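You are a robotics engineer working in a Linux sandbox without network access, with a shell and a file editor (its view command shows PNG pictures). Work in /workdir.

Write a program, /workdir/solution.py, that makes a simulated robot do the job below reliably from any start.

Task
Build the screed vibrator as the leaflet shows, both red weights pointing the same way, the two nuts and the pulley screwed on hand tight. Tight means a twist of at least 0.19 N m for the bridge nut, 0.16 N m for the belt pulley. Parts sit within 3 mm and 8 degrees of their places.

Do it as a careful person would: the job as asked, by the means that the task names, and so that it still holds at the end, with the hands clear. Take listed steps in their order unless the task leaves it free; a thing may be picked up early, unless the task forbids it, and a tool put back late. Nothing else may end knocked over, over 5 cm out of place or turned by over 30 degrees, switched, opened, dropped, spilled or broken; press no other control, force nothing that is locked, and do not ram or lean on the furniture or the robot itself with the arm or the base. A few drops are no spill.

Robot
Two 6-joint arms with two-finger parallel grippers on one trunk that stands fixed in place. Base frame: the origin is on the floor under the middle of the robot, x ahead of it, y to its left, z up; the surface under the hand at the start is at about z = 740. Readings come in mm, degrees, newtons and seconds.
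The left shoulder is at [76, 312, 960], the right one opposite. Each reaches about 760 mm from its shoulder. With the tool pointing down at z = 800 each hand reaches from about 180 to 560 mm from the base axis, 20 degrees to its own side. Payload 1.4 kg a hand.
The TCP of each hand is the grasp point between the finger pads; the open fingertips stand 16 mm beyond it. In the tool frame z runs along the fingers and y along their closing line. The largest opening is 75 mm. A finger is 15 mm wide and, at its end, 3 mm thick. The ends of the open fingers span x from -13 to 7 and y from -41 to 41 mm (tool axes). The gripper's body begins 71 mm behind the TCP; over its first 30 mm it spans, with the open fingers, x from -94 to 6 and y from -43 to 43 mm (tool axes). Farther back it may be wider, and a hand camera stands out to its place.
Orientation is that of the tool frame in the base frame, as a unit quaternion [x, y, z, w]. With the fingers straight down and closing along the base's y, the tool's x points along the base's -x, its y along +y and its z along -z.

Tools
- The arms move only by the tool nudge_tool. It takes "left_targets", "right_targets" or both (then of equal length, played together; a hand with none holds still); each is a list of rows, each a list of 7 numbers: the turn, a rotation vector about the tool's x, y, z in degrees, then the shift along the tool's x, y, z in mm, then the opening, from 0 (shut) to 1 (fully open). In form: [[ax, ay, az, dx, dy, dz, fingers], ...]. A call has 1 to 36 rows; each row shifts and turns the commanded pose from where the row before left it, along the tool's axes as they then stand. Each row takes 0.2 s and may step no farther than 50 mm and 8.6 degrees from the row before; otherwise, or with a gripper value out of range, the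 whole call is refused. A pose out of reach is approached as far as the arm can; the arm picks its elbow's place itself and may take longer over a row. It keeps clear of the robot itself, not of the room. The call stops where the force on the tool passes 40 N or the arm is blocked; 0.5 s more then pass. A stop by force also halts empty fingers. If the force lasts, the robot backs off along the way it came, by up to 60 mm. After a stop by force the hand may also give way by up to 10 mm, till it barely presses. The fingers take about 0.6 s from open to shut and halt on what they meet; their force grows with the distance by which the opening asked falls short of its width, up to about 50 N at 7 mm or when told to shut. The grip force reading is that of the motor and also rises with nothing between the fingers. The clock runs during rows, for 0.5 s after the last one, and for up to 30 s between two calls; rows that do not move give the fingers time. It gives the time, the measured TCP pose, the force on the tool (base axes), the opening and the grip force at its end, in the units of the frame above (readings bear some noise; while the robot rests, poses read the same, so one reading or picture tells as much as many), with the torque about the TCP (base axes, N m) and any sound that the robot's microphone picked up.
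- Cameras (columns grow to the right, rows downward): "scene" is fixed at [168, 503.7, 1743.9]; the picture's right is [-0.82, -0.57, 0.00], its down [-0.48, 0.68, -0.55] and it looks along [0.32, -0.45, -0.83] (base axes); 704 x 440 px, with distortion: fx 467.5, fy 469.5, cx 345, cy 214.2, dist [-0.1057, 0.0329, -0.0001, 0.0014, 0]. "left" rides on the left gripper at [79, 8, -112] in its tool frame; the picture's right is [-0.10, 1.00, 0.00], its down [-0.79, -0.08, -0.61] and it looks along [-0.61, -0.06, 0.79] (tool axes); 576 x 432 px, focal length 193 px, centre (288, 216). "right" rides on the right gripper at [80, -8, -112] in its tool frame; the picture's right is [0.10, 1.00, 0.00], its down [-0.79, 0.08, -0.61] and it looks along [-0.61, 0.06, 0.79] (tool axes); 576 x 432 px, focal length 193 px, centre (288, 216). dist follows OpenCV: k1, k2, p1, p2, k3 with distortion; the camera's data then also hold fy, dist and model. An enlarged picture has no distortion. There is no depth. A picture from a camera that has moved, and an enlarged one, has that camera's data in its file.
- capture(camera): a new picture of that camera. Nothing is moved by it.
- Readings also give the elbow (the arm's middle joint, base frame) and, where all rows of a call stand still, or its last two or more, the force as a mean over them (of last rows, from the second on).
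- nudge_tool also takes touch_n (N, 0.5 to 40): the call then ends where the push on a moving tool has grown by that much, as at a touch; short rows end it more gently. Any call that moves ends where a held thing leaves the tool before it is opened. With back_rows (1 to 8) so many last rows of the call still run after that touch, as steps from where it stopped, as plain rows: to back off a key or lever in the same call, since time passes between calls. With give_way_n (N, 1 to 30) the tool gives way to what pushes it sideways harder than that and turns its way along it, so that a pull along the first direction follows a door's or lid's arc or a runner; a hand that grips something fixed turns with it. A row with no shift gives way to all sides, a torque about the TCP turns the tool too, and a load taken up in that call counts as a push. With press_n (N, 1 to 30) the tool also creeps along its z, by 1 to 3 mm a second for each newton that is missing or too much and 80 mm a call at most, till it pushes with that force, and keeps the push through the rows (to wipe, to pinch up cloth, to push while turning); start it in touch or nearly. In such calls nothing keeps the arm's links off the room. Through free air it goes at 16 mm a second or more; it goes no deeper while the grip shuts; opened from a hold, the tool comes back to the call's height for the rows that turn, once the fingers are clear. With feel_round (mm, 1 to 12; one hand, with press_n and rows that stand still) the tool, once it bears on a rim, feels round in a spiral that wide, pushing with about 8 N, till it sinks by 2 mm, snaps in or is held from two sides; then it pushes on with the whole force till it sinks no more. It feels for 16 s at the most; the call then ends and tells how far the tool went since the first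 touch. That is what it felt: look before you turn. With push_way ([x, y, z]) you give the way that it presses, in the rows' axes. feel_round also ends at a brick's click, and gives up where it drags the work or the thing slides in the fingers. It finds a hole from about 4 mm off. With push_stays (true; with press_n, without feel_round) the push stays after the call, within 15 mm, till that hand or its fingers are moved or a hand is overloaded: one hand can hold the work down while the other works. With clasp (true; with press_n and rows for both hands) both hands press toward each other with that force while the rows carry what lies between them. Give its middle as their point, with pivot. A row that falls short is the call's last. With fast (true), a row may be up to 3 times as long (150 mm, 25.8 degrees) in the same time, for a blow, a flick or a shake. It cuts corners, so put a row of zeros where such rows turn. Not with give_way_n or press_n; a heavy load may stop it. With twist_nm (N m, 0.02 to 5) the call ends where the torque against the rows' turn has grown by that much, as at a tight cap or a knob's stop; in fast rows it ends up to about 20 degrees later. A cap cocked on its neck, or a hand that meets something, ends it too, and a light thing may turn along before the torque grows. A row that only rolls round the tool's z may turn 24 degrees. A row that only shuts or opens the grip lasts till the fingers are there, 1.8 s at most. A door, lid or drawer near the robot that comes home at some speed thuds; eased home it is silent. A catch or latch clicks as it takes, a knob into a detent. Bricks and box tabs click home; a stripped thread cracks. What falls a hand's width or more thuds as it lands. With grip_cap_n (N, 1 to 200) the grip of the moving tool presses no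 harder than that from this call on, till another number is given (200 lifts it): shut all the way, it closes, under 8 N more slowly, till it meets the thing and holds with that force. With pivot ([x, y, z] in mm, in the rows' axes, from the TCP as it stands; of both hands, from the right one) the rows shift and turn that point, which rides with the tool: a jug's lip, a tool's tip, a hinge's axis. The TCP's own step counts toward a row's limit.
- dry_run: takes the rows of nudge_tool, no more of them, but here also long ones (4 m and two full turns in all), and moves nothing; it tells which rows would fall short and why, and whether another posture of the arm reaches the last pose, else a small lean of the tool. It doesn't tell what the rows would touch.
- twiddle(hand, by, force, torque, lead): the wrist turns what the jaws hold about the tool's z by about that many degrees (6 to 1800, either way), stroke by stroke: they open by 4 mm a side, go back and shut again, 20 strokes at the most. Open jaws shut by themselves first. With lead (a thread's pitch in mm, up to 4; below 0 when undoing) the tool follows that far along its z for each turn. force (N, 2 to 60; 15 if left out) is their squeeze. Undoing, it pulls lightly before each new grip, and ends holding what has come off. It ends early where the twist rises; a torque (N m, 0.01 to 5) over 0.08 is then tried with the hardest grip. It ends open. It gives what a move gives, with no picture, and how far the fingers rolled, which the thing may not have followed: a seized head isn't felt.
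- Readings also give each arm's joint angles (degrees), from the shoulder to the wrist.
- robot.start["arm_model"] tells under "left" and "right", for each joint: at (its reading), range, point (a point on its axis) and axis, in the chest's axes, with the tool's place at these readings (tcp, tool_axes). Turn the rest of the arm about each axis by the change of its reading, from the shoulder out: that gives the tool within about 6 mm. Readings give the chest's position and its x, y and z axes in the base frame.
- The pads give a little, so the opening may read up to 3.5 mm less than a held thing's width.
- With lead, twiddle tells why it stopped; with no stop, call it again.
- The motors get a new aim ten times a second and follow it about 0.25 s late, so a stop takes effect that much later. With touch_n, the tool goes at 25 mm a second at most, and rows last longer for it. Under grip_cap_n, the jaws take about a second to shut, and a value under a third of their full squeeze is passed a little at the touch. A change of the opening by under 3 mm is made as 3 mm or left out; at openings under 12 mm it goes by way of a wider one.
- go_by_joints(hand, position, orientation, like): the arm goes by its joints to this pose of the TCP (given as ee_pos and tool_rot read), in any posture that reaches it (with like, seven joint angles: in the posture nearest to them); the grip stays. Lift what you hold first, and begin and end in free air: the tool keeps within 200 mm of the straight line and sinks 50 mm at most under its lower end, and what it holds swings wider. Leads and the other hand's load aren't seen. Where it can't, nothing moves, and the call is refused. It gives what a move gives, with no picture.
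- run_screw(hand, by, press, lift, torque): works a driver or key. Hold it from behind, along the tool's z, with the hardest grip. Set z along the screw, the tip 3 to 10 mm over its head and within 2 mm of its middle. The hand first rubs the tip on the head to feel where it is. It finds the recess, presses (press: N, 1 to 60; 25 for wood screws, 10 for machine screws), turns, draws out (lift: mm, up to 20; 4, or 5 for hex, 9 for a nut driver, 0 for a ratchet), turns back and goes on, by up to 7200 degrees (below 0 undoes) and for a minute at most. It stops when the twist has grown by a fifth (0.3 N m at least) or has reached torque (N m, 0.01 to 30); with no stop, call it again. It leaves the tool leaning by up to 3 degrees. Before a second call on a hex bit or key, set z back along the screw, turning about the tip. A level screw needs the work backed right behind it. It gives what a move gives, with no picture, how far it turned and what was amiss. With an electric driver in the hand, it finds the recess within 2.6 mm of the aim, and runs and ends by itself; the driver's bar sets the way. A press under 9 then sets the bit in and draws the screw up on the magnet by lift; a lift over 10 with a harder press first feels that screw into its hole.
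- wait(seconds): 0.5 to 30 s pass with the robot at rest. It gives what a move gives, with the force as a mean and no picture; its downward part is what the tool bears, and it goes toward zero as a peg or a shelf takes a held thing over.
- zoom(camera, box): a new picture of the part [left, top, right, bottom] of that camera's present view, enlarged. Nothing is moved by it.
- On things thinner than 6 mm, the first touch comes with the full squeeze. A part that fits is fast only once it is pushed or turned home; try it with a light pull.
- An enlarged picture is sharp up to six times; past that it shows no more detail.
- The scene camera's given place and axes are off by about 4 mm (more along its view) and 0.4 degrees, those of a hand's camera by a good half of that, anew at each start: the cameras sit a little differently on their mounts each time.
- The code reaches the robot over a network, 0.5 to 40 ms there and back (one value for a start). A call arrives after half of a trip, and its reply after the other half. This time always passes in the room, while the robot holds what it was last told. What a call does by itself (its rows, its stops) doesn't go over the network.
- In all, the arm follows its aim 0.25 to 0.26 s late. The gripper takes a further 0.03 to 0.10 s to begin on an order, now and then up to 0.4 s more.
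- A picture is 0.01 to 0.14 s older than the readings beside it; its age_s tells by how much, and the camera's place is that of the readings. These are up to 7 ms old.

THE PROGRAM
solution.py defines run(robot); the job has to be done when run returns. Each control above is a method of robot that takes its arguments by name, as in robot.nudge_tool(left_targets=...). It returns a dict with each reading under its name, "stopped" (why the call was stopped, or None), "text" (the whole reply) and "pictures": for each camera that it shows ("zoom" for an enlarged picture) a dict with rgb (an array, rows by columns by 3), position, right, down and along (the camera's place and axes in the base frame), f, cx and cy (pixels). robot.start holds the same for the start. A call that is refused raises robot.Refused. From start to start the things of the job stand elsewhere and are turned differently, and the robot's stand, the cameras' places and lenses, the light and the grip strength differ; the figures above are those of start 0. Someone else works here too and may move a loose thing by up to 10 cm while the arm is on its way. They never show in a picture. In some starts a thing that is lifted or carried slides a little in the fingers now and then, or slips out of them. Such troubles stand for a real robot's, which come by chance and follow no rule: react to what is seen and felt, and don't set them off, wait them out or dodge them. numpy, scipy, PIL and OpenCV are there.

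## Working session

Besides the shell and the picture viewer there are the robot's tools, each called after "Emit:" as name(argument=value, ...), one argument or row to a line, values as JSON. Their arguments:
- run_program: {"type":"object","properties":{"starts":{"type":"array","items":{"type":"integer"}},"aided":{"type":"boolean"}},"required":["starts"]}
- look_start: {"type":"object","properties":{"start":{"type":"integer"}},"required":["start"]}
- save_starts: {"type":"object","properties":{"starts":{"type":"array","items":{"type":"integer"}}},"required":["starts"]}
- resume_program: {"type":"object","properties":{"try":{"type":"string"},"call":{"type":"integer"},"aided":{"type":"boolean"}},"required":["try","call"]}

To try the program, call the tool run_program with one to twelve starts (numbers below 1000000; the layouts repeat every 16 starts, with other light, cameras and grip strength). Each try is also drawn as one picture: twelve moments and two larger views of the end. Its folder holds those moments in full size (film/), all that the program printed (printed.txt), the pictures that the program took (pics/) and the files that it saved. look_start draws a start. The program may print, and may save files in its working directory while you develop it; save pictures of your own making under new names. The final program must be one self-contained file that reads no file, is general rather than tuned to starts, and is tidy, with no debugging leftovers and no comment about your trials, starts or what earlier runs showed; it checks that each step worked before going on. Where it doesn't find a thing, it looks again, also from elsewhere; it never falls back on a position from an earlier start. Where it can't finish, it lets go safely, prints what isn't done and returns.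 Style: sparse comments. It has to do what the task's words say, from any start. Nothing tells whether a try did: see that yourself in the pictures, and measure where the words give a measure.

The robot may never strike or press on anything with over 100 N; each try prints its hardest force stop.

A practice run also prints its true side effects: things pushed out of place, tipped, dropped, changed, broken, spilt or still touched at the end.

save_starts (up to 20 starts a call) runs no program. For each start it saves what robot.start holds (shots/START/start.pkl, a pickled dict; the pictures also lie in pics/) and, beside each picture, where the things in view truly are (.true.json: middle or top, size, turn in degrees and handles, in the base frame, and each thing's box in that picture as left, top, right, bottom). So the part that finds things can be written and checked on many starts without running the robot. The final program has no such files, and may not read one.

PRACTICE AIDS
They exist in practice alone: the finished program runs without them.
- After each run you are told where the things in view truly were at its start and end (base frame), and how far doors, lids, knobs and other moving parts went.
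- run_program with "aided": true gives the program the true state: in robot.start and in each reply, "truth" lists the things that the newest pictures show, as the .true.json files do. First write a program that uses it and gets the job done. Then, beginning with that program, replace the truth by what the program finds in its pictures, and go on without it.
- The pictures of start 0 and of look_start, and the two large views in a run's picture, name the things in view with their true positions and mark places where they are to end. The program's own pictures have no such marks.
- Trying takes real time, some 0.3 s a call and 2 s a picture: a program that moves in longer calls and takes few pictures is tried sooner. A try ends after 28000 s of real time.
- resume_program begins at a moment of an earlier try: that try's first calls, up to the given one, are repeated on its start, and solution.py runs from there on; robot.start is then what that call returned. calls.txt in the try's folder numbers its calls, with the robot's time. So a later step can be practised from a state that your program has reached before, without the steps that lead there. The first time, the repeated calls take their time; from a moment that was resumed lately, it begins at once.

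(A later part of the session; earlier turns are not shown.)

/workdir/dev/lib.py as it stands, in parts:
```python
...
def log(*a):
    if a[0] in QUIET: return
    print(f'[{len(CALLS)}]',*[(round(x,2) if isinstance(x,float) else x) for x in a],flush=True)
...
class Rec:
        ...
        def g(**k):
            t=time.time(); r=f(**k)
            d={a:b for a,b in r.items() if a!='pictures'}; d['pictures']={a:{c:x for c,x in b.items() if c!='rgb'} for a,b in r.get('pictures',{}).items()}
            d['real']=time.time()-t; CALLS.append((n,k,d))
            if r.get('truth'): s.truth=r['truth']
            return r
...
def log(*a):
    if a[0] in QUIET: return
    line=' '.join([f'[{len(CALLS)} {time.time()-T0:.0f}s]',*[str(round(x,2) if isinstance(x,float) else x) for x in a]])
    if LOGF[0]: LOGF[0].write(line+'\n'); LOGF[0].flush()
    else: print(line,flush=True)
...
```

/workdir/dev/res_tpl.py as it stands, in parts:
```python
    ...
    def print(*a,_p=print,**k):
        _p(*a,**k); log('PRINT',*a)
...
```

View /workdir/v/m.png

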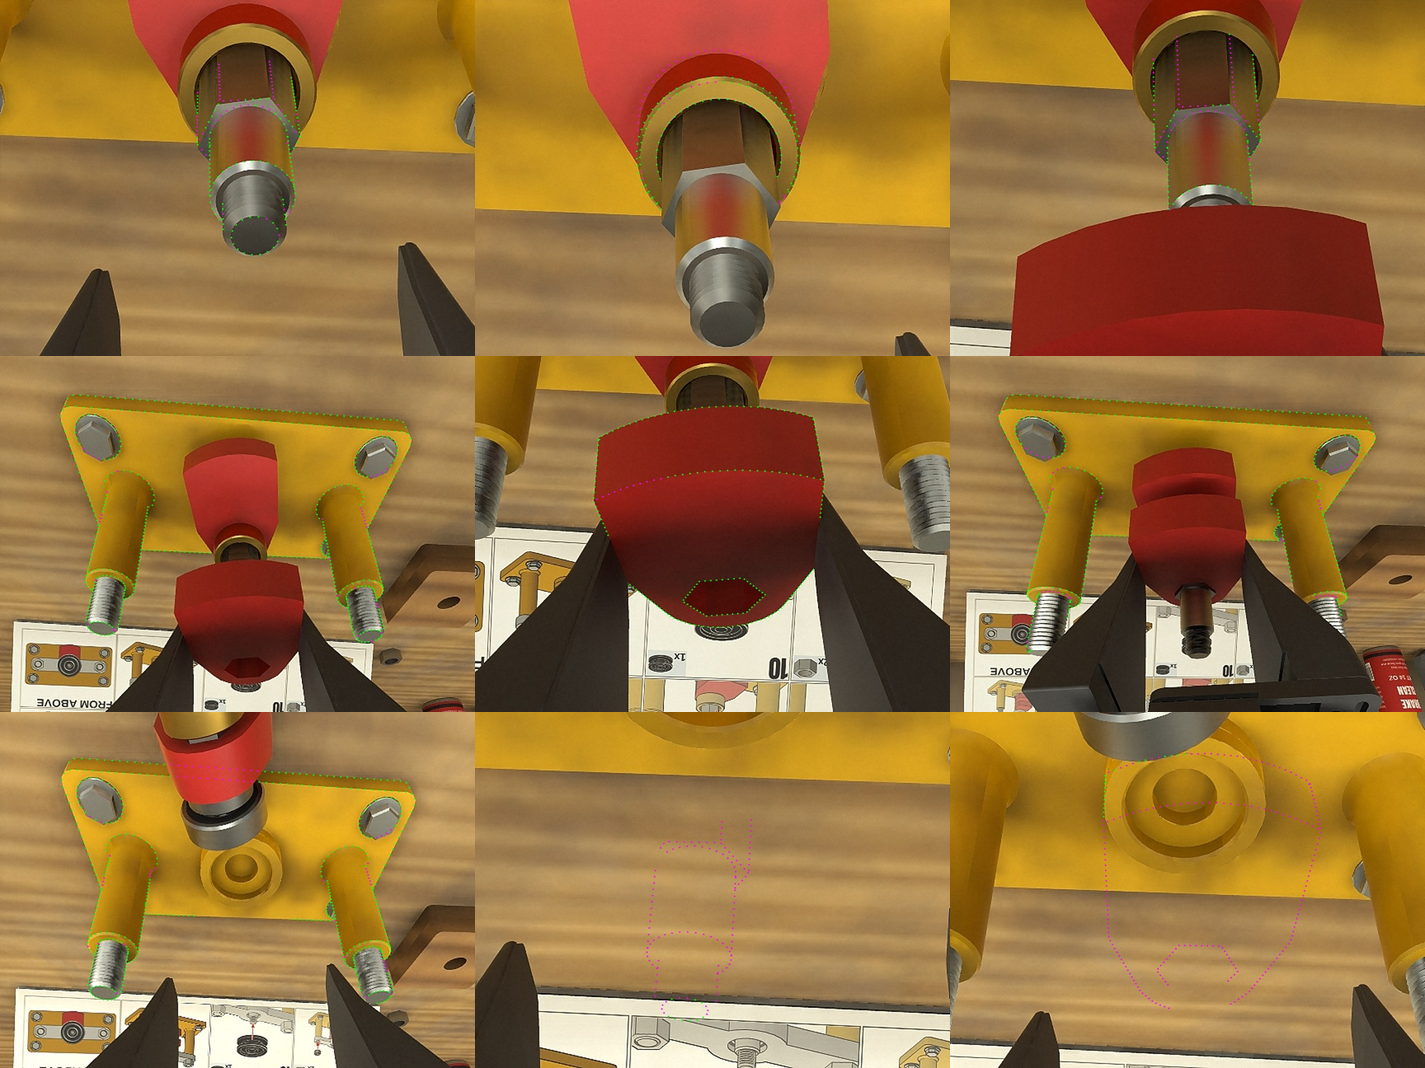

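```bash
cd /workdir && cat > dev/t40.py <<'E'
import glob,re,numpy as np
def nums(s): return [float(x) for x in re.findall(r'-?\d+\.?\d*(?:e-?\d+)?',s)]
for f in sorted(glob.glob('../runs/05[1346]_start*/log.txt')):
    L=open(f).read().split('\n'); st=0; out={}; sh=None; snk={}; g={}
    for l in L:
        b=l.split('] ',1)[-1]
        if b.startswith('DONE'):
            st=int(b.split()[1]); out[st]=sh
        if b.startswith('shaft '):
            n=nums(b); top=np.array(n[8:10]); yaw=n[10]
            a=np.radians(yaw); t=np.array([[np.cos(a),-np.sin(a)],[np.sin(a),np.cos(a)]])@top
            if n[0]>.4: sh=np.degrees(t/95)
        if b.startswith('gauge shaft'): g['shaft']=nums(b)[4]
        if b.startswith('gauge lower bearing'): g['lb']=nums(b)[4]
        if b.startswith('sink upper weight'): snk=nums(b)[5:11]
    fm=lambda v:'   -      ' if v is None else '%5.1f %4.1f'%tuple(v)
    print(f.split('/')[2],'lb %.1f sh %.1f'%(g.get('lb',9),g.get('shaft',9)),'|'.join(fm(out.get(k)) for k in (3,4,5,6)),snk)
E
cd dev; python3 t40.py
```

```text
051_start42 lb 0.4 sh -0.8   0.2 -0.2|  0.0 -0.4|  3.7  0.5|  3.8  0.6 [-0.84, 0.34, -0.43, -0.12, -0.12, -0.04]
051_start43 lb 0.4 sh -0.7  -0.3 -0.0| -0.2  0.0| -3.4 -0.3| -3.5 -0.4 [0.26, 1.0, -0.48, 0.42, 0.18, 0.27]
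051_start44 lb 0.3 sh -0.8  -0.2  0.1| -0.2  0.1| -0.3 -0.1| -0.3 -0.3 [0.51, -1.11, 0.37, -0.56, 0.11, -0.22]
051_start45 lb 0.1 sh -0.7  -0.3 -0.2| -0.2 -0.2| -3.8 -0.4| -3.7 -0.4 [0.61, -1.9, 0.65, -1.03, -0.51, 3.47]
051_start46 lb 0.5 sh -0.7  -0.3 -0.2| -0.2 -0.3| -3.1 -0.7| -3.5 -0.8 [0.09, 0.77, -0.2, -0.44, 0.33, -0.08]
051_start47 lb 0.4 sh -0.5  -0.3  0.1| -0.2  0.1| -1.4  0.1| -2.4  0.0 [0.36, 0.23, -0.55, -0.4, 0.16, -0.04]
051_start48 lb -0.4 sh -0.3  -3.3  0.8| -0.3 -0.0| -3.8 -0.2| -3.7  0.7 [0.33, 1.01, 0.02, -0.03, -0.01, 0.23]
051_start49 lb 0.4 sh -0.0  -0.8 -0.1| -0.4 -0.2| -0.7  0.0| -0.7 -0.1 [-0.04, -1.38, 0.37, -1.2, -0.16, 3.64]
051_start52 lb 0.4 sh -1.0  -3.2  0.5| -0.7  0.2| -3.4  0.0| -3.6 -0.5 [1.43, -1.9, 0.5, -1.01, 0.06, 3.69]
051_start53 lb 0.8 sh -1.0  -3.5  0.0| -0.4 -0.3| -4.0  0.1| -4.0  0.1 [0.69, 1.08, -0.18, 0.5, -0.1, 0.1]
051_start54 lb 0.7 sh -1.9  -0.4 -0.3| -0.3 -0.2| -3.5 -0.2| -3.4 -0.1 [-0.26, 0.75, -0.51, 0.03, 0.05, 0.03]
051_start57 lb -0.3 sh -1.2  -0.3 -0.1| -0.3 -0.0| -3.6  0.0| -3.7  0.0 [0.16, -0.16, -0.36, -0.64, -0.26, -0.11]
053_start72 lb -0.3 sh -1.2  -3.8 -0.3|   -      |   -      |   -       {}
053_start73 lb 0.9 sh -0.9   0.2 -0.2|  0.3 -0.2| -0.4 -0.2|  0.1 -0.3 [0.31, 1.05, -0.19, -0.01, -0.08, 0.15]
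053_start74 lb -0.0 sh -1.6   0.2 -0.3|  0.1 -0.5|  2.9  0.3|  4.0  0.6 [-0.06, -0.53, -0.21, 0.39, -0.05, 0.32]
053_start75 lb 0.3 sh -0.7   0.1 -0.2|  0.1 -0.2| -0.7 -0.3|  0.2 -0.0 [-0.21, 1.64, 0.04, 0.16, 0.55, 0.37]
053_start76 lb 0.5 sh -0.8  -0.7  0.1| -0.3  0.4| -0.4 -0.0| -0.4  0.2 [0.21, -0.3, -0.31, -0.57, -0.06, 0.36]
053_start77 lb 0.6 sh -0.6  -0.4 -0.4| -0.4 -0.0| -3.4 -0.9| -3.2 -0.7 [0.5, -1.72, 0.76, -0.96, -0.23, 3.78]
053_start78 lb 0.3 sh -0.7  -2.5 -0.9| -0.4 -0.3| -3.4 -1.3| -3.2 -1.1 [0.49, -0.92, -0.75, -0.78, -0.03, 3.92]
053_start79 lb 0.8 sh -0.7  -0.1 -0.3| -0.6  0.0| -4.0 -0.2| -3.8 -0.3 [0.48, 1.8, -0.49, 0.18, 0.35, -0.15]
053_start80 lb 0.4 sh -0.5  -0.9  0.5| -1.1  0.3| -4.1 -0.4| -3.8 -0.7 [0.36, 0.19, 0.14, 0.26, 0.29, 0.27]
053_start81 lb 0.4 sh -0.7  -0.9 -0.0| -0.3 -0.0| -0.5 -0.0| -0.6 -0.2 [0.75, -3.55, -0.55, -1.58, -0.37, 3.68]
053_start82 lb 0.5 sh -0.6  -0.3 -0.3| -0.3 -0.2| -3.8 -0.4| -3.7 -0.6 [-0.32, -0.25, -0.57, -0.67, 0.05, 3.82]
053_start83 lb -0.5 sh -0.6  -1.1 -1.0| -1.0 -0.5| -4.8 -0.3| -3.3  0.1 [0.23, -1.64, 0.67, -1.06, -0.22, 3.67]
054_start84 lb -0.2 sh -1.4  -0.6  0.2| -0.7  0.2| -3.6 -0.3| -3.3 -0.3 [0.69, -1.27, -0.26, -0.95, 0.07, 2.88]
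054_start85 lb 0.5 sh -0.5  -0.4 -0.2| -0.4 -0.1| -0.3 -0.1| -0.2  0.2 [1.06, 0.7, -0.29, 0.17, 0.05, -0.02]
054_start86 lb -0.2 sh -0.8  -0.6 -0.1| -0.5 -0.1| -3.2 -0.1| -3.2  0.1 [0.24, 0.39, -0.19, 0.25, 0.19, 0.37]
054_start87 lb -0.8 sh -0.3  -1.1  1.0| -1.3  0.9| -1.4  0.5| -0.4  0.2 [0.36, 0.38, -0.03, 0.26, 0.07, 0.2]
054_start88 lb -0.4 sh -1.0  -0.8  0.0| -0.7 -0.1| -3.5 -0.6| -3.6 -0.6 [-1.25, -2.38, 0.81, -1.44, 0.02, 4.12]
054_start89 lb -0.2 sh -0.3  -0.8 -0.5| -1.1  0.7| -3.4 -0.9| -3.5 -0.8 [1.37, -0.83, 0.78, -1.07, -0.34, 3.4]
054_start90 lb -0.1 sh -1.8  -0.2 -0.4| -0.3 -0.5|  2.0  0.1|  3.4  0.5 [-0.78, -0.02, -0.19, -0.31, -0.22, -0.2]
054_start91 lb -0.5 sh -0.6  -0.1 -0.4| -0.8 -0.1| -3.7 -0.3| -3.4 -0.5 [0.88, 1.44, 5.31, 0.24, 0.28, 0.27]
054_start92 lb 0.9 sh -0.9  -0.5  0.7| -0.5  0.4| -0.5  0.2| -0.4  0.4 [0.16, 0.35, -0.37, 0.53, 0.42, 0.4]
054_start93 lb -0.1 sh -0.6  -0.0 -0.2| -0.3  0.2| -3.7 -0.4| -3.9 -0.2 [0.19, 0.04, -0.36, -0.26, 0.15, -0.06]
054_start94 lb 0.6 sh -0.5  -0.3 -0.1| -0.3  0.0|   -      |   -       {}
054_start95 lb 0.8 sh -1.0  -0.2 -0.3| -0.6 -0.2| -3.9 -0.5| -3.9 -0.5 [0.35, 0.73, -0.37, 0.21, 0.06, 0.2]
056_start100 lb 0.2 sh -1.2  -0.3  0.2| -0.4  0.1| -0.6  0.2| -0.4  0.5 [-0.76, -0.86, -0.02, -1.21, 0.17, 3.69]
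056_start101 lb 0.7 sh -0.7  -0.3 -0.2| -0.2 -0.1| -0.3 -0.1| -0.3  0.1 [0.31, -0.58, -0.77, -0.05, 0.08, 0.15]
056_start102 lb -0.0 sh -1.5  -0.1 -0.1| -0.5  0.0| -3.6  0.6| -3.3  0.3 [0.22, 1.11, -0.45, 0.3, 0.09, -0.12]
056_start103 lb 0.6 sh -1.0  -0.4 -0.1| -0.5  0.2| -3.3 -0.1| -3.5 -0.2 [0.18, 0.27, -0.01, -0.04, 0.09, 0.1]
056_start104 lb -0.3 sh -0.8  -0.6  0.3| -0.5  0.2| -3.3 -0.7| -3.2 -0.7 [-1.33, -4.08, -1.19, -1.86, 0.08, 3.43]
056_start105 lb -0.3 sh -1.0  -0.7 -0.1| -0.7 -0.1| -4.0  0.4| -4.2 -0.1 [-0.17, 0.54, -0.51, -0.13, 0.07, -0.07]
056_start106 lb 0.1 sh -0.0  -0.1 -0.4| -0.2 -0.5|  2.0  0.1|  3.7  0.6 [-0.07, -0.23, -0.16, -0.1, -0.45, -0.03]
056_start107 lb -0.4 sh 1.7   1.0  0.2| -3.3  0.9|   -      |   -       [0.41, 1.47, 0.94, -0.07, 0.21, -0.1]
056_start96 lb -0.9 sh -0.9  -0.1 -0.1| -0.2 -0.1| -0.5 -0.2| -0.5  0.0 [0.61, 0.9, 0.12, 0.57, 0.07, 0.2]
056_start97 lb -0.0 sh -1.1  -3.7 -0.1| -0.9 -0.5| -4.2 -0.2| -3.8  0.3 [0.46, -0.41, -0.1, -0.25, 0.14, 0.15]
056_start98 lb 0.7 sh -1.5  -0.2 -0.3| -0.1 -0.3| -0.7 -0.3| -0.7 -0.3 [0.55, 1.05, -0.47, 0.28, 0.01, 0.05]
056_start99 lb -0.3 sh -1.1  -4.7 -1.3| -3.6 -1.1| -4.1 -0.3| -4.0 -0.3 [0.92, -1.53, 2.42, -0.82, -0.05, 3.6]
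```

```bash
cd /workdir && grep -h "slipped out\|not in the fingers" runs/0[45]*/printed.txt | sed 's/.*: the //' | sort | uniq -c; grep -l "GAVE UP" runs/0[45]*/printed.txt | while read f; do echo $f $(grep -h "GAVE UP" $f) $(grep -h "slipped" $f | tail -1| sed 's/.*; //'); done; grep -v swinging runs/056_start104/log.txt | sed -n '/DONE 7/,$p' | head -50 | cut -c1-170; cat src/f_survey.py
```

```text
      1 [15] SLIP the pulley slipped out
      8 bearing slipped out
      1 bridge is not in the fingers
      7 bridge slipped out
      4 nut slipped out
      1 shaft slipped out
      1 spacer slipped out
      8 weight slipped out
runs/046_start0/printed.txt GAVE UP the bridge could not be fitted bridge: the bridge slipped out
runs/046_start8/printed.txt GAVE UP the bridge could not be fitted
runs/047_start17/printed.txt GAVE UP the shaft could not be fitted
runs/047_start20/printed.txt GAVE UP the shaft could not be fitted
runs/047_start21/printed.txt GAVE UP the first nut could not be fitted
runs/047_start31/printed.txt GAVE UP the second nut could not be fitted
runs/048_start26/printed.txt GAVE UP the pulley could not be fitted
runs/048_start30/printed.txt GAVE UP the lower bearing could not be fitted lower bearing: the bearing slipped out
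runs/048_start31/printed.txt GAVE UP the bridge could not be fitted
runs/048_start41/printed.txt GAVE UP the bridge could not be fitted
runs/051_start49/printed.txt GAVE UP the pulley could not be fitted
runs/052_start60/printed.txt GAVE UP the spacer could not be fitted
runs/052_start61/printed.txt GAVE UP the lower weight could not be fitted
runs/052_start62/printed.txt GAVE UP the shaft could not be fitted
runs/052_start63/printed.txt GAVE UP the bridge could not be fitted bridge: the bridge slipped out
runs/052_start64/printed.txt c8 1166; GAVE UP test over upper weight: the weight slipped out
runs/052_start65/printed.txt c10 1996; GAVE UP test over upper weight: the weight slipped out
runs/052_start66/printed.txt c9 1735; GAVE UP test over
runs/052_start67/printed.txt GAVE UP the pulley could not be fitted
runs/052_start68/printed.txt c8 1183; GAVE UP test over
runs/052_start69/printed.txt GAVE UP the bridge could not be fitted
runs/052_start70/printed.txt GAVE UP the lower bearing could not be fitted
runs/052_start71/printed.txt GAVE UP the pulley could not be fitted
runs/053_start72/printed.txt GAVE UP the spacer could not be fitted
runs/054_start94/printed.txt GAVE UP the upper weight could not be fitted
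runs/055_start94/printed.txt c5 125; GAVE UP test over
runs/056_start104/printed.txt GAVE UP the first nut could not be fitted first nut: the nut slipped out
runs/056_start107/printed.txt GAVE UP the upper weight could not be fitted upper weight: the weight slipped out
[708 1079s] DONE 7 bridge
[708 1079s] plan nut [394.    47.69] right fit 19.46 gap 7.0 tilt 22.0 to [522.48 -84.37] 120
[708 1079s] route 175 None 1.41 load 0
[711 1082s] orient 0.81 0.37 [-0.71  0.93  0.56] [ 0.51 -0.16  0.24]
[712 1083s] sight nut 13 0.96 1.0 [ 3.32 -1.01  1.3 ]
[721 1089s] sight nut 6 0.93 1.0 [-0.32  0.26 -0.35]
[744 1104s] grip error [1.17 1.34 2.64] [ 0.15 -0.04 -0.16]
[750 1110s] held nut 0.88 0.69 [0.21 0.56 0.09] [0.56 0.07 0.25] 23.0
[750 1111s] route 175 None 1.0 load 1.58
[751 1112s] stopped right stopped in row 5 (right hand): the held thing left the tool; the commanded pose is now the measured one
[751 1112s] PRINT first nut: the nut slipped out
[756 1116s] route 0 None 6.0 load 0
[760 1121s] blob [404.94  55.61 749.74] 14.19 nut 0.2
[760 1121s] route 0 None 6.0 load 0
[764 1126s] blob [403.38  55.25 749.74] 15.39 shaft 0.17
[764 1126s] route 0 None 6.0 load 0
[768 1132s] blob [406.87  56.3  749.74] 15.73 nut 0.21
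[768 1132s] route 0 None 6.0 load 0
[772 1137s] blob [406.54  54.62 749.74] 15.18 nut 0.22
[772 1137s] route 0 None 6.0 load 0
[775 1140s] orient 0.85 0.61 [0.23 0.47 0.77] [0.26 0.13 0.01]
[776 1158s] perch nut 0.43 1.0 [466.45  59.57 773.47] 13.45
[776 1158s] perch nut 0.42 1.0 [456.    51.06 788.31] 7.12
[776 1158s] perch nut 0.37 1.0 [467.26  57.04 773.55] 4.25
[776 1158s] perch nut 0.37 1.0 [473.68  58.32 776.37] 32.16
[776 1159s] perch nut 0.45 1.0 [465.22  58.31 775.14] 14.49
[776 1159s] perch nut 0.35 1.0 [470.56  57.7  774.16] 16.27
[776 1159s] perch nut 0.34 1.0 [457.86  50.74 787.49] 3.14
[776 1159s] perch nut 0.42 1.0 [456.88  50.31 787.26] 6.36
[776 1159s] perch nut 0.33 1.0 [460.3   51.55 788.27] 13.86
[776 1159s] perch nut 0.41 1.0 [457.01  50.47 786.86] 6.13
[776 1159s] perch nut 0.35 1.0 [457.05  49.39 788.27] 11.73
[776 1159s] perch nut 0.38 1.0 [447.02  44.1  801.56] 12.08
[776 1159s] route 0 None 6.0 load 0
[780 1171s] orient 0.83 0.77 [-0.06  0.73  0.84] [0.39 0.05 0.03]
[781 1186s] perch nut 0.38 1.0 [471.24  44.76 786.98] 6.72
[781 1186s] perch nut 0.33 1.0 [473.51  45.34 787.55] 4.83
[781 1186s] perch nut 0.34 1.0 [472.22  46.02 787.54] 4.49
[781 1186s] perch nut 0.38 1.0 [471.14  44.59 787.26] 6.58
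[781 1186s] perch nut 0.38 1.0 [477.39  53.45 773.81] 1.83
[781 1186s] perch nut 0.38 1.0 [462.57  26.01 819.39] 16.89
[781 1186s] perch nut 0.32 1.0 [471.02  45.78 788.23] 7.11
[781 1186s] perch nut 0.35 1.0 [462.92  36.38 804.52] 16.87
[781 1186s] perch nut 0.4 1.0 [474.75  54.61 775.25] 21.96
[781 1186s] perch nut 0.35 1.0 [465.27  34.23 802.41] 19.85
[781 1186s] perch nut 0.34 1.0 [468.73  44.15 789.48] 11.14
[781 1186s] perch nut 0.31 1.0 [469.06  44.17 789.75] 11.74
[781 1186s] route 0 None 6.0 load 0
[784 1197s] orient 0.87 0.68 [-0.32  1.72  1.41] [0.16 0.17 0.18]
[785 1215s] perch nut 0.39 1.0 [447.82  61.64 788.2 ] 1.21
# ---------------------------------------------------------------- finding the parts

CELL = 6.0
FARTHEST = 770.0


def round_kernel(size):
    return cv2.getStructuringElement(cv2.MORPH_ELLIPSE, (size, size))


class Colours:
    """Where a picture shows the wood of the bench, and how much redder than that it is."""

    def __init__(self, rgb):
        c = np.log(cv2.GaussianBlur(rgb, (0, 0), 1.0).astype(np.float32) + 6)
        red, blue, light = c[..., 0] - c[..., 1], c[..., 2] - c[..., 1], c[..., 1]
        likely = (red > 0.07) & (red < 0.5) & (blue < -0.22) & (blue > -0.75) & (light > 3.9)
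        enough = likely.mean() > 0.04
        self.red, blue, light = (v - (np.median(v[likely]) if enough else 9) for v in (red, blue, light))
        woody = (abs(self.red) < 0.075) & (abs(blue) < 0.2) & (light > -0.6) & (light < 0.45)
        woody = cv2.morphologyEx(woody.astype(np.uint8), cv2.MORPH_OPEN, np.ones((3, 3)))
        _, labels, stats, _ = cv2.connectedComponentsWithStats(woody, connectivity=4)
        self.wood = (stats[:, cv2.CC_STAT_AREA] > 0.015 * woody.size)[labels] & (woody > 0)

    def suit(self, kind, mask):
        filled = mask & ~self.wood
        if filled.sum() < (0.2 if kind.name in ("shaft", "block") else 0.35) * max(mask.sum(), 20):
            return False
        return ((self.red[filled] > 0.3).mean() > 0.45) == (kind is WEIGHT)


class Survey:
    """Finds the loose things and the clutter as what is not bare wood."""

    def __init__(self, bench):
        self.bench = bench
        self.grid = np.stack(np.meshgrid(np.arange(-250, 1000, CELL), np.arange(-1200, 1200, CELL), 0), -1)[:, :, 0]
        self.reach = np.hypot(self.grid[..., 0] - 60, abs(self.grid[..., 1]) - 300)
        self.seen, self.bare = (np.zeros(self.reach.shape, bool) for _ in range(2))

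    def missing(self):
        there = [part.kind.name for part in self.bench.parts if part.state != "lost"]
        return [name for name, count in PARTS_LIST.items() if there.count(name) < count]

    def sweep(self, stations, bulk):
        bench = self.bench
        for hand, (swing, reach, height, tilt) in product(bench.hands, stations):
            joints = posture(hand.side, swing * hand.side, reach, height, tilt)
            useful = norm((shoulder(hand.side) + rz(joints[0]) @ (reach + 90, 0, 0) - bench.base.pose[:3, 3])[:2]) < 640
            if useful and self.go(hand, joints):
                self.look_around(hand, bulk)

    def everything(self):
        for turn, bulk in ((0, 41), (18, 81), (-12, 61), (8, 101)):
            stations = [(swing + turn, *rest) for i, swing in enumerate((-38, 0, 38, 76))
                        for rest in ((260, 255, -3), (430, 275, 16))[::-1 if i % 2 else 1]]
            self.sweep(stations, bulk)
            self.map_clutter()
            if not self.missing():
                return
        raise Trouble("not found: " + ", ".join(self.missing()))

    def views_of(self, part):
        """Brings a hand over where a part was, from one side after the other, as long as the part is lost."""
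        bench = self.bench
        place = np.array((*part.middle()[:2], bench.level))
        for spec in ((0, 10, 0, 190), (35, 10, 0, 230), (-35, 10, 0, 230), (0, 0, 0, 280)):
            for hand in sorted(bench.hands, key=lambda h: (h.parked, norm(shoulder(h.side) - place))):
                if part.state == "lost" and (joints := bench.viewpoint(hand, place, *spec)) is not None and self.go(hand, joints):
                    yield hand
                    break

    def search_bench(self, part):
        for hand, bulk in zip(self.views_of(part), (61, 101, 81, 41)):
            self.look_around(hand, bulk)

    def search_perches(self, part):
        """Looks for a dropped part at any slant and height around where it fell."""
        bench, place = self.bench, np.array((*part.middle()[:2], self.bench.level))
        top = max(p.middle()[2] + p.kind.height / 2 for p in [bench.base, *bench.parts] if p.state != "lost") - bench.level
        for hand in self.views_of(part):
            bench.orient(hand, 0.4)
            view = hand.look(place + 20 * UP, 70 + part.kind.bulk)
            into, others, best = inv(hand.camera(view)), bench.screens(view), (0.0, None, None)
            background = Colours(view.rgb).wood | yellow(view.rgb)
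            for kind in (SHAFT, LYING_SHAFT) if part.kind.name == "shaft" else (part.kind,):
                cell, middle = max(1.2, kind.bulk / 16), np.array((*kind.middle, kind.height / 2))
                spots = place + disc(75, cell, np.arange(4, top + 10, 15) + middle[2])
                for mate in bench.parts:
                    if mate.kind is kind and mate.state != "lost":
                        spots = spots[np.linalg.norm(spots - mate.middle(), axis=1) > kind.height]
                poses = [into @ frame(rot(lean) @ rz(yaw), place) @ shift(*-middle)
                         for lean in disc(30, 15) for yaw in range(0, kind.period or 1, 10)]
                for T in view.scan(kind.shape, poses, (spots - place) @ into[:3, :3].T, cell * view.f / apply(into, place)[2], count=12):
                    fit = view.refine(kind.shape, T, (12, 12, 12, 8, 8, 8), (9, 7, 5, 4, 3, 2, 1.5, 1, 1), others)
                    if fit.seen > 0.45 and fit.quality - kind.sure > best[0] and background[view.silhouette([(kind.shape, fit.pose)])].mean() < 0.6:
                        best = fit.quality - kind.sure, kind, fit.pose
                    log("perch", kind.name, fit.quality, fit.seen, (inv(into) @ fit.pose)[:3, 3], lean_of(inv(into) @ fit.pose))  #DBG
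                    keep("perch", view, kind.shape, fit.pose, others)  #DBG
            if best[1]:
                part.kind, part.pose, part.state, part.perched = best[1], inv(into) @ best[2], "loose", True

    def go(self, hand, joints):
        hand.fix, hand.jaws = np.eye(4), FULL_OPENING
        try:
            self.bench.travel(hand, joints)
        except Trouble:
            return False
        return True

    def look_around(self, hand, bulk):
        view, bench = hand.zoom(108, 0, 360), self.bench
        camera, colours = hand.camera(view), Colours(view.rgb)
        fingers = view.silhouette(view.blockers, 4)
        X = apply(inv(camera), self.grid + bench.level * UP)
        uv = view.pixels(X)
        seen = view.covers(X) & (view.sample(uv, fingers.astype(np.uint8)) == 0) & (X[..., 2] < 800)
        self.seen |= seen
        self.bare |= seen & (view.sample(uv, colours.wood.astype(np.uint8)) > 0)
        for part in bench.parts:
            mask = view.silhouette([(part.kind.shape, inv(camera) @ part.pose)]) & ~fingers
            if part.state == "loose" and mask.sum() > 200 and colours.wood[mask].mean() > 0.9:
                part.state = "lost"
        tried = []
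        while spots := [s for s in self.blobs(view, colours, fingers, bulk) if all(norm(s[0] - uv) > 8 for uv in tried)]:
            tried.append(spots[0][0])
            self.identify(hand, view, colours, *spots[0])
        keep_mask("around", view, colours, bench, tried)  #DBG

    def on_level(self, view, uv, height):
        camera = view.hand.camera(view)
        rays = np.c_[(np.atleast_2d(uv) - view.centre) / view.f, np.ones(np.size(uv) // 2)] @ camera[:3, :3].T
        return camera[:3, 3] + rays * (self.bench.level + height - camera[2, 3]) / np.minimum(rays[:, 2:], -0.01)

    def blobs(self, view, colours, fingers, bulk):
        """Middle (pixel) and radius (mm) of the unexplained patches; what is narrower than bulk is split off big ones."""
        odd = (~colours.wood | fingers) & ~view.silhouette(self.bench.screens(view), 6)
        _, labels, stats, _ = cv2.connectedComponentsWithStats(odd.astype(np.uint8))
        big = (odd & (stats[:, cv2.CC_STAT_AREA] > 20000)[labels]).astype(np.uint8)
        odd &= ~fingers & (cv2.dilate(cv2.erode(big, round_kernel(bulk)), round_kernel(bulk + 12)) == 0)
        count, labels = cv2.connectedComponents(cv2.morphologyEx(odd.astype(np.uint8), cv2.MORPH_OPEN, np.ones((4, 4))))
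        found, eye = [], view.hand.camera(view)[:3, 3]
        for label in range(1, count):
            uv = np.argwhere(labels == label)[:, ::-1].astype(float)
            ground = self.on_level(view, uv[::3], 10)[:, :2]
            middle = ground.mean(0)
            radius = np.linalg.norm(ground - middle, axis=1).max()
            inside = uv.min() > 2 and (view.size - uv.max(0)).min() > 3
            within = min(norm(middle - shoulder(side)[:2]) for side in (-1, 1)) < FARTHEST + radius
            steep = norm(middle - eye[:2]) < 1.4 * (eye[2] - self.bench.level)
            if len(uv) > 50 and 8 < radius < 150 and inside and within and steep:
                found.append((len(uv), uv.mean(0), radius))
        return [hit[1:] for hit in sorted(found, key=lambda hit: -hit[0])]

    def identify(self, hand, wide, colours, uv, radius):
        bench = self.bench
        view = hand.look(self.on_level(wide, uv, 10)[0], max(radius + 22, 70))
        into, others, best = inv(hand.camera(view)), bench.screens(view), (0.0, None, None)
        for kind in (BEARING, SHAFT, LYING_SHAFT, WEIGHT, SPACER, BRIDGE, NUT, PULLEY, BLOCK):
            if radius < 0.25 * kind.radius:
                continue
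            spot = self.on_level(wide, uv, kind.height * 0.6)[0] * (1, 1, 0) + bench.level * UP
            slack = min(radius, 50) + 0.3 * max(kind.radius, kind.height)
            turns = np.arange(0, kind.period or 1, min(10, 300 / kind.radius))
            fit = view.locate(kind, into @ shift(*spot) @ inv(shift(*kind.middle)), slack, (0.8, 0.8, 8, 12, 12, 4), turns,
                              (-4, 4), max(1.0, slack / 35), others)
            if fit.quality > best[0] and fit.seen > 0.5 and colours.suit(kind, wide.silhouette([(kind.shape, fit.pose)])):
                best = fit.quality, kind, fit.pose
            log("   try", kind.name, fit.quality, fit.seen)  #DBG
        quality, kind, pose = best
        log("blob", self.on_level(wide, uv, 10)[0], radius, kind and kind.name, quality)  #DBG
        if kind: keep("blob", view, kind.shape, pose, others)  #DBG
        if kind and quality > kind.sure:
            self.enter(Part(kind, bench.grounded(upright(inv(into) @ pose)), quality=quality))

    def enter(self, new):
        """Takes a sighting for the part that it most likely is, else for a new one."""
        def away(part):
            return norm((part.middle() - new.middle())[:2])

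        for part in self.bench.parts:
            if part.state == "loose" and part.kind.name != new.kind.name and away(part) < 24:
                if part.quality > new.quality:
                    return
                part.state = "lost"
        mates = [part for part in self.bench.parts if part.kind.name == new.kind.name]
        loose = [part for part in mates if part.state == "loose"]
        choice = [part for part in loose if away(part) < 35] or [part for part in mates if part.state == "lost"]
        if not choice and len(mates) < PARTS_LIST.get(new.kind.name, 1):
            self.bench.parts.append(new)
        elif choice := choice or [part for part in loose if part.quality < new.quality - 0.15]:
            part = min(choice, key=away)
            part.kind, part.pose, part.state, part.quality, part.perched = new.kind, new.pose, "loose", new.quality, False

    def map_clutter(self):
        """What hides the bench from every side counts as a tall obstacle."""
        bench = self.bench
        _, labels, stats, _ = cv2.connectedComponentsWithStats(self.bare.astype(np.uint8))
        top = labels == 1 + stats[1:, cv2.CC_STAT_AREA].argmax()
        bench.ground, bench.clutter = ConvexHull(self.grid[top][:, :2]).equations, []
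        hidden = self.seen & ~self.bare & (self.reach < FARTHEST + 100) & (self.reach > 300)
        hidden[hidden] = bench.supports(self.grid[hidden], 0)
        hidden[hidden] = bench.obstacles().gaps(self.grid[hidden] + (bench.level + 5) * UP).min(0) > 12
        count, labels, stats, _ = cv2.connectedComponentsWithStats(cv2.erode(hidden.astype(np.uint8), np.ones((3, 3))))
        for label in range(1, count):
            if stats[label, cv2.CC_STAT_AREA] * CELL ** 2 > 2500:
                cells = self.grid[labels == label][:, :2]
                rows = cells[:, 1] // (3 * CELL)
                for strip in (cells[rows == row] for row in np.unique(rows)):
                    half = np.ptp(strip, axis=0) / 2 + 1.5 * CELL
                    bench.clutter.append(box(*half, bench.level, bench.level + 265, CELL, (strip.min(0) + strip.max(0)) / 2))
        log("clutter", len(bench.clutter))  #DBG
```

```bash
cd /workdir && cat src/g_plan.py; sed -n '1,150p' src/b_shapes.py
```

```text
# ---------------------------------------------------------------- choosing grips

BEST_RATE = 15.6
STEEPEST_FIT = 36
PRESS_JAWS = 28.0
RELEASE_GAP = 4.5
DRAG_LEANS = [*product((0, -15, 15), (-10, 15, 30, 38, 44, 50, 58)), *product((-60, 60, -90, 90, -120, 120), (22, 36))]
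DRAG_ROLLS = (0, -30, 30, -55, 55, -85, 85, -108, 108)


def grip_on(kind, turn, tilt):
    """The tool's pose in the part's axes."""
    R = tool_axes(turn, tilt)
    p = (*kind.grip_at, 0) - R @ PAD
    return frame(R, (*p[:2], kind.tip - (TIP_CORNERS @ R[2]).min()))


def lowest_tip(R):
    heights = TIP_CORNERS @ R[2]
    return TIP_CORNERS[heights < heights.min() + 1].mean(0)


def touching(R, point):
    return frame(R, point - R @ lowest_tip(R))


def hooking(R, point):
    T = touching(R, point)
    return shift(*(point - apply(T, TIP_CORNERS.mean(0)))[:2]) @ T


def hover_over(kind):
    return max(45.0, kind.height - kind.tip + 16)


def screwing_jaws(kind):
    return min(kind.width + 22, FULL_OPENING)


def steps_to(height, start=0.0):
    return tuple(np.linspace(start, height, int((height - start) / 22) + 2))


@dataclass
class Plan:
    score: float
    hand: Hand
    grip: np.ndarray
    gap: float = 0.0         # beside each finger before the grip
    goal: np.ndarray = None
    action: str = "move"     # move it on the bench, fit it, or drag it
    stroke: float = 0.0      # how far the hand can turn it there


def best_of(plans):
    return max(filter(None, plans), key=lambda plan: plan.score, default=None)


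class Planner:
    """Rates hand poses for one part among the things as they lie now."""

    def __init__(self, bench, part, slack=0.0, snug=False):
        self.bench, self.part, self.kind, self.slack = bench, part, part.kind, slack
        self.others, self.rated = bench.obstacles([part], snug), {}

    def rate(self, hand, T, opening, rises):
        """Higher is better; None if the hand cannot move along the upright line there."""
        key = hand.name, opening, rises, (T[:3] * (50, 50, 50, 1)).round().astype(int).tobytes()
        if key not in self.rated:
            self.rated[key] = None
            joints = [hand.joints_for(shift(z=rise) @ T) for rise in (rises[0], rises[-1])]
            margin = min(joint_margin(hand.side, q) for q in joints)
            if margin < -self.slack:
                return None
            cloud = apply(T, gripper_cloud(opening))
            room = cloud[ABOVE_TIPS, 2].min() - self.bench.level - 3
            for rise in rises:
                room = min(room, self.others.clearance(cloud + rise * UP, 14))
                if room < 2.5 - self.slack:
                    return None
            failed = sum(max(0, 1 - norm(rotvec(inv(at) @ T)) / 22) for who, at in self.bench.failures
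                         if who is hand and norm((at - T)[:2, 3]) < 50)
            self.rated[key] = (min(room, 12) - 0.5 * max(0, 7 - room) + 0.3 * min(margin, 12) - 0.3 * max(0, 40 - joints[1][2])
                               - 0.02 * abs(joints[0][4:]).sum() - 8 * failed)
        return self.rated[key]

    def turns(self):
        return self.kind.grip_turns or range(0, 360, 10)

    def grips(self, steepest=90):
        own = Obstacles(self.kind.boxes, 0)
        for turn, tilt in product(self.turns(), self.kind.tilts):
            grip = grip_on(self.kind, turn, tilt)
            if tilt <= steepest and own.clearance(apply(grip, BODY_CLOUD)) > 4:
                yield grip, -0.08 * abs(tilt - 20) - 0.3 * max(0, tilt - 29)

    def picking(self, hand, grip, pose):
        """Score and gap beside each finger for taking the part from that pose, or None."""
        rises = (0, 14, max(hover_over(self.kind), self.bench.height_to_clear(pose)))
        for gap, cost in ((7.0, 0), (4.0, 3)):
            score = self.rate(hand, pose @ grip, min(self.kind.width + 2 * gap, FULL_OPENING), rises)
            if score is not None:
                sight = np.linspace(apply(pose @ grip, hand.eye[:3, 3]) + 18 * UP, apply(pose, (*self.kind.middle, self.kind.height)), 20)
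                return score - cost - 0.6 * (8 - max(0, self.others.clearance(sight, 8))), gap
        return None

    def placing(self, hand, grip, goals, rises):
        """Score and goal for the best of the goals, or None."""
        rated = [(self.rate(hand, goal @ grip, self.kind.width + 2 * RELEASE_GAP, rises), goal) for goal in goals]
        return max((r for r in rated if r[0] is not None), key=lambda r: r[0], default=None)

    def starts(self, pose):
        return [Plan(found[0] + merit, hand, grip, gap=found[1]) for hand in self.bench.hands
                for grip, merit in self.grips() if (found := self.picking(hand, grip, pose))]

    def finishes(self, goals, rises, action="fit"):
        return [Plan(found[0] + merit, hand, grip, goal=found[1], action=action) for hand in self.bench.hands
                for grip, merit in self.grips(STEEPEST_FIT) if (found := self.placing(hand, grip, goals, rises))]

    def standing(self):
        """Finishes that stand the lying shaft up on the bench."""
        spots = [self.spots([side])[:1] for side in SIDE.values()]
        goals = [frame(rz(yaw), spot) @ inv(LAID_DOWN) for spot in sum(spots, []) for yaw in range(0, 360, 15)]
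        return self.finishes(goals, steps_to(62), "move")

    def screwing(self, seat, rises):
        """Finishes from which the hand can turn the part by a long stroke, clockwise."""
        kind, plans = self.kind, []
        for hand, tilt in product(self.bench.hands, (15, 22, 29, 36)):
            headings = bearing_of(seat - shoulder(hand.side)) + np.arange(120, -121, -5)
            tools = [shift(*seat) @ grip_on(kind, heading, tilt) for heading in headings]
            scores = [self.rate(hand, T, screwing_jaws(kind), (0, 15)) for T in tools]
            windows = [(min(first, *scores[i:i + n]) + stroke / 6 - 20, headings[i], stroke)
                       for stroke in range(60, 121, kind.period or 30) for n in [stroke // 5 + 1] for i in range(len(scores) - n + 1)
                       if None not in scores[i:i + n] and (first := self.rate(hand, tools[i], screwing_jaws(kind), rises)) is not None]
            if windows:
                score, heading, stroke = max(windows)
                plans += [Plan(score - 0.15 * abs(tilt - 22), hand, grip_on(kind, turn, tilt), 0, frame(rz(heading - turn), seat),
                               "fit", stroke) for turn in self.turns()]
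        return [plan for plan in plans if plan.stroke == max(p.stroke for p in plans)]

    def from_pose(self, pose, finishes):
        """The best of these finishes that can begin at the pose."""
        best = None
        for plan in sorted(finishes, key=lambda p: -p.score):
            if best and plan.score + BEST_RATE < best.score:
                break
            if found := self.picking(plan.hand, plan.grip, pose):
                best = best_of([best, replace(plan, score=plan.score + found[0], gap=found[1])])
        return best

    def to_pose(self, pose, starts):
        """The best of these starts that can end at the pose on the bench, or at one that looks the same."""
        best, goals = None, [pose @ spin(turn) for turn in range(0, 360, self.kind.period or 10)]
        for plan in sorted(starts, key=lambda p: -p.score):
            if best and plan.score + BEST_RATE < best.score + 1:
                break
            if found := self.placing(plan.hand, plan.grip, goals, (0, hover_over(self.kind))):
                best = best_of([best, replace(plan, score=plan.score + found[0], goal=found[1])])
        return best

    def spots(self, sides, shun=None):
        """Free places on the bench, those first that suit the arms on these sides."""
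        grid = np.array(list(product(range(140, 640, 25), range(-700, 701, 25), [self.bench.level + 10])))
        room = self.others.gaps(grid).min(0) - self.kind.radius
        reach = np.array([np.linalg.norm((grid - shoulder(side))[:, :2], axis=1) for side in sides])
        cost = abs(reach - 370).max(0) + 0.1 * np.linalg.norm(grid - self.part.middle(), axis=1) - 2 * np.minimum(room, 55)
        cost += np.maximum(0, 140 - Obstacles(ROBOT_BOXES, 0).gaps(grid + 50 * UP).min(0))
        usable = (room > 18) & self.bench.supports(grid, self.kind.radius + 50)
        if shun is not None:
            usable &= np.linalg.norm(grid - shun, axis=1) > 150 + self.kind.radius
        return [grid[i] - 10 * UP for i in np.argsort(cost) if usable[i]]

    def poses_at(self, spot):
        return [frame(rz(yaw), spot) @ inv(shift(*self.kind.middle)) for yaw in range(0, self.kind.period or 1, 15)]

    def detour(self, starts, finishes):
        """The first leg of a way over the bench, which changes the hand or the part's heading."""
        best = None
        for n, spot in enumerate(self.spots({best_of(plans).hand.side for plans in (starts, finishes)})[:60:2]):
            for pose in self.poses_at(spot):
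                second = self.from_pose(pose, finishes)
                first = second and self.to_pose(pose, starts)
                best = best_of([best, first and replace(first, score=first.score + second.score)])
            if best and n >= 3:
                break
        return best

    def aside(self, starts, shun=None):
        """A way to any free place."""
        for spot in self.spots([best_of(starts).hand.side], shun)[:60:2]:
            if plan := best_of(self.to_pose(pose, starts) for pose in self.poses_at(spot)):
                return plan
        return None

    def clearing(self, shun):
        """Any way of getting the part away from a point."""
        starts = self.starts(self.part.pose)
        return starts and self.aside(starts, shun) or self.kind.name != "shaft" and self.dragging()

    def pressing(self, point, height, force, jaws):
        """A hand pose, in place of the grip, with both fingertips on either side of the point."""
        plans = []
        for hand, heading, tilt in product(self.bench.hands, range(0, 360, 10), (13, 20, 27, 34)):
            T = touching(tool_axes(heading, tilt), point)
            score = self.rate(hand, T, jaws, steps_to(height))
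            if score is not None:
                q = hand.joints_for(T)
                margin = joint_margin(hand.side, hand.leaning(q, lowest_tip(T[:3, :3]), -force * UP))
                plans.append(Plan(score - 0.2 * abs(tilt - 18) - 0.1 * abs(q[4]) + min(margin - 3, 0), hand, T))
        return best_of(plans)

    def pulling(self, move, hook):
        """The best hand pose for a straight pull, the shut fingers in the part's bore or else on its top."""
        kind, pose, middle, plans = self.kind, self.part.pose, self.part.middle(), []
        top = middle + kind.height / 2 * UP + 0.38 * kind.width * move / norm(move)
        for hand, (turn, tilt), roll in product(self.bench.hands, DRAG_LEANS, DRAG_ROLLS):
            R = tool_axes(bearing_of(middle - shoulder(hand.side)) + turn, tilt, roll + turn * (abs(turn) > 45))
            T = hooking(R, apply(pose, kind.height * UP)) if hook else touching(R, top)
            scores = (self.rate(hand, shift(*(share * move)) @ T, 0, (0, 35)) for share in (0, 1, 0.33, 0.67))
            if len(scores := list(takewhile(lambda score: score is not None, scores))) == 4:
                plans.append(Plan(min(scores) - 0.1 * abs(tilt - 15) + 8 * hook, hand, inv(pose) @ T, 0, shift(*move) @ pose, "drag"))
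        return best_of(plans)

    def dragging(self):
        """A pull to a place nearer by or with more room, best to one where the part can be taken."""
        kind, middle, snug = self.kind, self.part.middle(), Planner(self.bench, self.part, self.slack, snug=True)
        body, moves = apply(self.part.pose, kind.surface), []
        least = min(self.others.clearance(body) - 1, 8)
        for way in np.c_[arc(1, 0, 345, 24), np.zeros(24)]:
            for length in range(20, 141, 20):
                room = min(self.others.clearance(body + step * way, 45) for step in (length - 10, length))
                if room < least:
                    break
                reach = min(norm((middle + length * way - shoulder(side))[:2]) for side in SIDE.values())
                if length >= 40 and self.bench.supports((middle + length * way)[None], kind.radius + 40)[0]:
                    moves.append((room - 0.4 * max(0, reach - 590) - 0.4 * max(0, 260 - reach) - 0.08 * length, length * way))
        moves = [move for _, move in sorted(moves, key=lambda rated: -rated[0])[:70]]
        useful = (move for move in moves if self.starts(shift(*move) @ self.part.pose))
        for hook, choice in ((True, useful), (True, moves), (False, moves))[2 * (kind.name == "shaft"):]:
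            if plan := next(filter(None, (snug.pulling(move, hook) for move in choice)), None):
                return plan
        return None


# ---------------------------------------------------------------- shapes

def arc(radius, start, stop, count):
    return radius * np.column_stack(cos_sin(np.linspace(start, stop, count)))


def hexagon(flats, turn=0):
    return arc(flats / np.sqrt(3), turn, turn + 300, 6)


def rounded(hx, hy, radius):
    corner = arc(radius, 0, 90, 5) + (hx - radius, hy - radius)
    return np.vstack([corner, corner[::-1] * (-1, 1), -corner, corner[::-1] * (1, -1)])


class Outline:
    """A circle (given by its radius) or a convex polygon around the origin."""

    def __init__(self, form):
        self.radius = float(form) if np.isscalar(form) else None
        self.xy = arc(form, 0, 352.5, 48) if self.radius else np.array(form, float)
        self.sides = np.roll(self.xy, -1, 0) - self.xy
        self.lengths = np.hypot(*self.sides.T)
        self.extent = np.hypot(*self.xy.T).max()
        dense = self.along(self.lengths.sum() / 400)[0]
        angles = np.arctan2(dense[:, 1], dense[:, 0])
        self.polar = np.sort(angles), np.hypot(*dense.T)[np.argsort(angles)]

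    def along(self, step):
        ends = np.r_[0, np.cumsum(self.lengths)]
        n = max(12, int(ends[-1] / step))
        if self.radius:
            unit = arc(1, 0, 360 - 360 / n, n)
            return self.radius * unit, unit[:, ::-1] * (-1, 1)
        t = (np.arange(n) + 0.5) / n * ends[-1]
        i = np.searchsorted(ends, t) - 1
        way = self.sides[i] / self.lengths[i, None]
        return self.xy[i] + way * (t - ends[i])[:, None], way

    def depth(self, x, y):
        return (self.radius or np.interp(np.arctan2(y, x), *self.polar)) - np.hypot(x, y)


class Solid:
    """Upright prism. Edges to fit: t(op), b(ottom), s(ides), and the bore's top (i) and bottom (j)."""

    def __init__(self, form, z0, z1, bore=None, at=(0, 0), edges="tbsij", step=1.5):
        self.outer, self.bore = Outline(form), None if bore is None else Outline(bore)
        self.z0, self.z1, self.at, self.edges, self.step = z0, z1, np.array(at, float), edges, step
        points, ways = [np.zeros((0, 3))], [np.zeros((0, 3))]
        for key, outline, z in (("t", self.outer, z1), ("b", self.outer, z0), ("i", self.bore, z1), ("j", self.bore, z0)):
            if key in edges and outline:
                p, d = outline.along(step)
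                points.append(np.c_[p + self.at, np.full(len(p), z)])
                ways.append(np.c_[d, np.zeros(len(p))])
        self.points, self.ways = np.vstack(points), np.vstack(ways)
        rim = self.outer.along(9)[0] + self.at
        self.surface = np.vstack([np.c_[rim, np.full(len(rim), z)] for z in np.linspace(z0, z1, int((z1 - z0) / 15) + 2)])

    def samples(self, eye):
        if "s" not in self.edges:
            return self.points, self.ways
        e, xy = eye[:2] - self.at, self.outer.xy
        if self.outer.radius:
            half = np.degrees(np.arccos(min(1, self.outer.radius / max(norm(e), 1e-6))))
            xy = arc(self.outer.radius, bearing_of(e) - half, bearing_of(e) + half, 2)
        elif len(xy) != 6:
            seen = np.arctan2((xy - e) @ (-e[1], e[0]), (e - xy) @ e)
            xy = xy[[seen.argmin(), seen.argmax()]]
        n = max(2, int((self.z1 - self.z0) / self.step))
        z = self.z0 + (np.arange(n) + 0.5) / n * (self.z1 - self.z0)
        sides = np.c_[np.repeat(xy + self.at, n, 0), np.tile(z, len(xy))]
        return np.vstack([self.points, sides]), np.vstack([self.ways, np.tile(UP, (len(sides), 1))])

    def hides(self, points, eye):
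        ray = eye - points
        rise = np.where(abs(ray[:, 2]) < 1e-6, 1e-6, ray[:, 2])
        ta, tb = (self.z0 + 0.15 - points[:, 2]) / rise, (self.z1 - 0.15 - points[:, 2]) / rise
        p, run = points[:, :2] - self.at, (ray[:, :2] ** 2).sum(1) + 1e-9
        middle = -(p * ray[:, :2]).sum(1) / run
        miss = ((p + middle[:, None] * ray[:, :2]) ** 2).sum(1)
        half = np.sqrt(np.maximum(0, self.outer.extent ** 2 - miss) / run)
        t0 = np.maximum(np.clip(np.minimum(ta, tb), 0, 1), middle - half)
        t1 = np.minimum(np.clip(np.maximum(ta, tb), 0, 1), middle + half)
        k, hidden = np.flatnonzero(t1 > t0), np.zeros(len(points), bool)
        if len(k):
            t = t0[k, None] + (t1 - t0)[k, None] * np.linspace(0, 1, 9)
            x, y = p[k, :1] + t * ray[k, :1], p[k, 1:] + t * ray[k, 1:2]
            inside = self.outer.depth(x, y) > 0.25
            if self.bore:
                inside &= self.bore.depth(x, y) < -0.25
            hidden[k] = inside.any(1)
        return hidden


class Moved:
    """A solid in another pose."""

    def __init__(self, body, pose):
        self.body, self.pose, self.surface = body, pose, apply(pose, body.surface)

    def samples(self, eye):
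        points, ways = self.body.samples(apply(inv(self.pose), eye))
        return apply(self.pose, points), ways @ self.pose[:3, :3].T

    def hides(self, points, eye):
        return self.body.hides(apply(inv(self.pose), points), apply(inv(self.pose), eye))


class Wire:
    """A polyline of edges that hides nothing."""

    def __init__(self, corners, step=1.2):
        corners = np.array(corners, float)
        sides = np.diff(corners, axis=0)
        lengths = np.linalg.norm(sides, axis=1)
        counts = np.maximum(4, lengths / step).astype(int)
        self.points = np.vstack([a + d * (np.arange(n)[:, None] + 0.5) / n for a, d, n in zip(corners, sides, counts)])
        self.ways = np.repeat(sides / lengths[:, None], counts, 0)

    def samples(self, eye):
        return self.points, self.ways

    def hides(self, points, eye):
        return np.zeros(len(points), bool)


class Hull:
    """A convex body that only hides."""

    def __init__(self, corners):
        self.surface = np.array(corners, float)
        self.planes = np.unique(ConvexHull(corners).equations.round(6), axis=0)

    def hides(self, points, eye):
        a = points @ self.planes[:, :3].T + self.planes[:, 3]
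        b = self.planes[:, :3] @ eye + self.planes[:, 3]
        t = a / np.where(a == b, 1e-9, a - b)
        enter = np.where((a > 0) & (b <= 0), t, 0).max(1)
        leave = np.where((a <= 0) & (b > 0), t, 1).min(1)
        return (enter < leave) & ~((a > 0) & (b > 0)).any(1)


def box(hx, hy, z0, z1, radius=0.0, at=(0, 0)):
    """An obstacle with rounded upright edges: pose, half sizes, radius."""
    return shift(*at, (z0 + z1) / 2), (hx, hy, (z1 - z0) / 2), radius


def drum(radius, z0, z1, at=(0, 0)):
    return box(radius, radius, z0, z1, radius, at)
```

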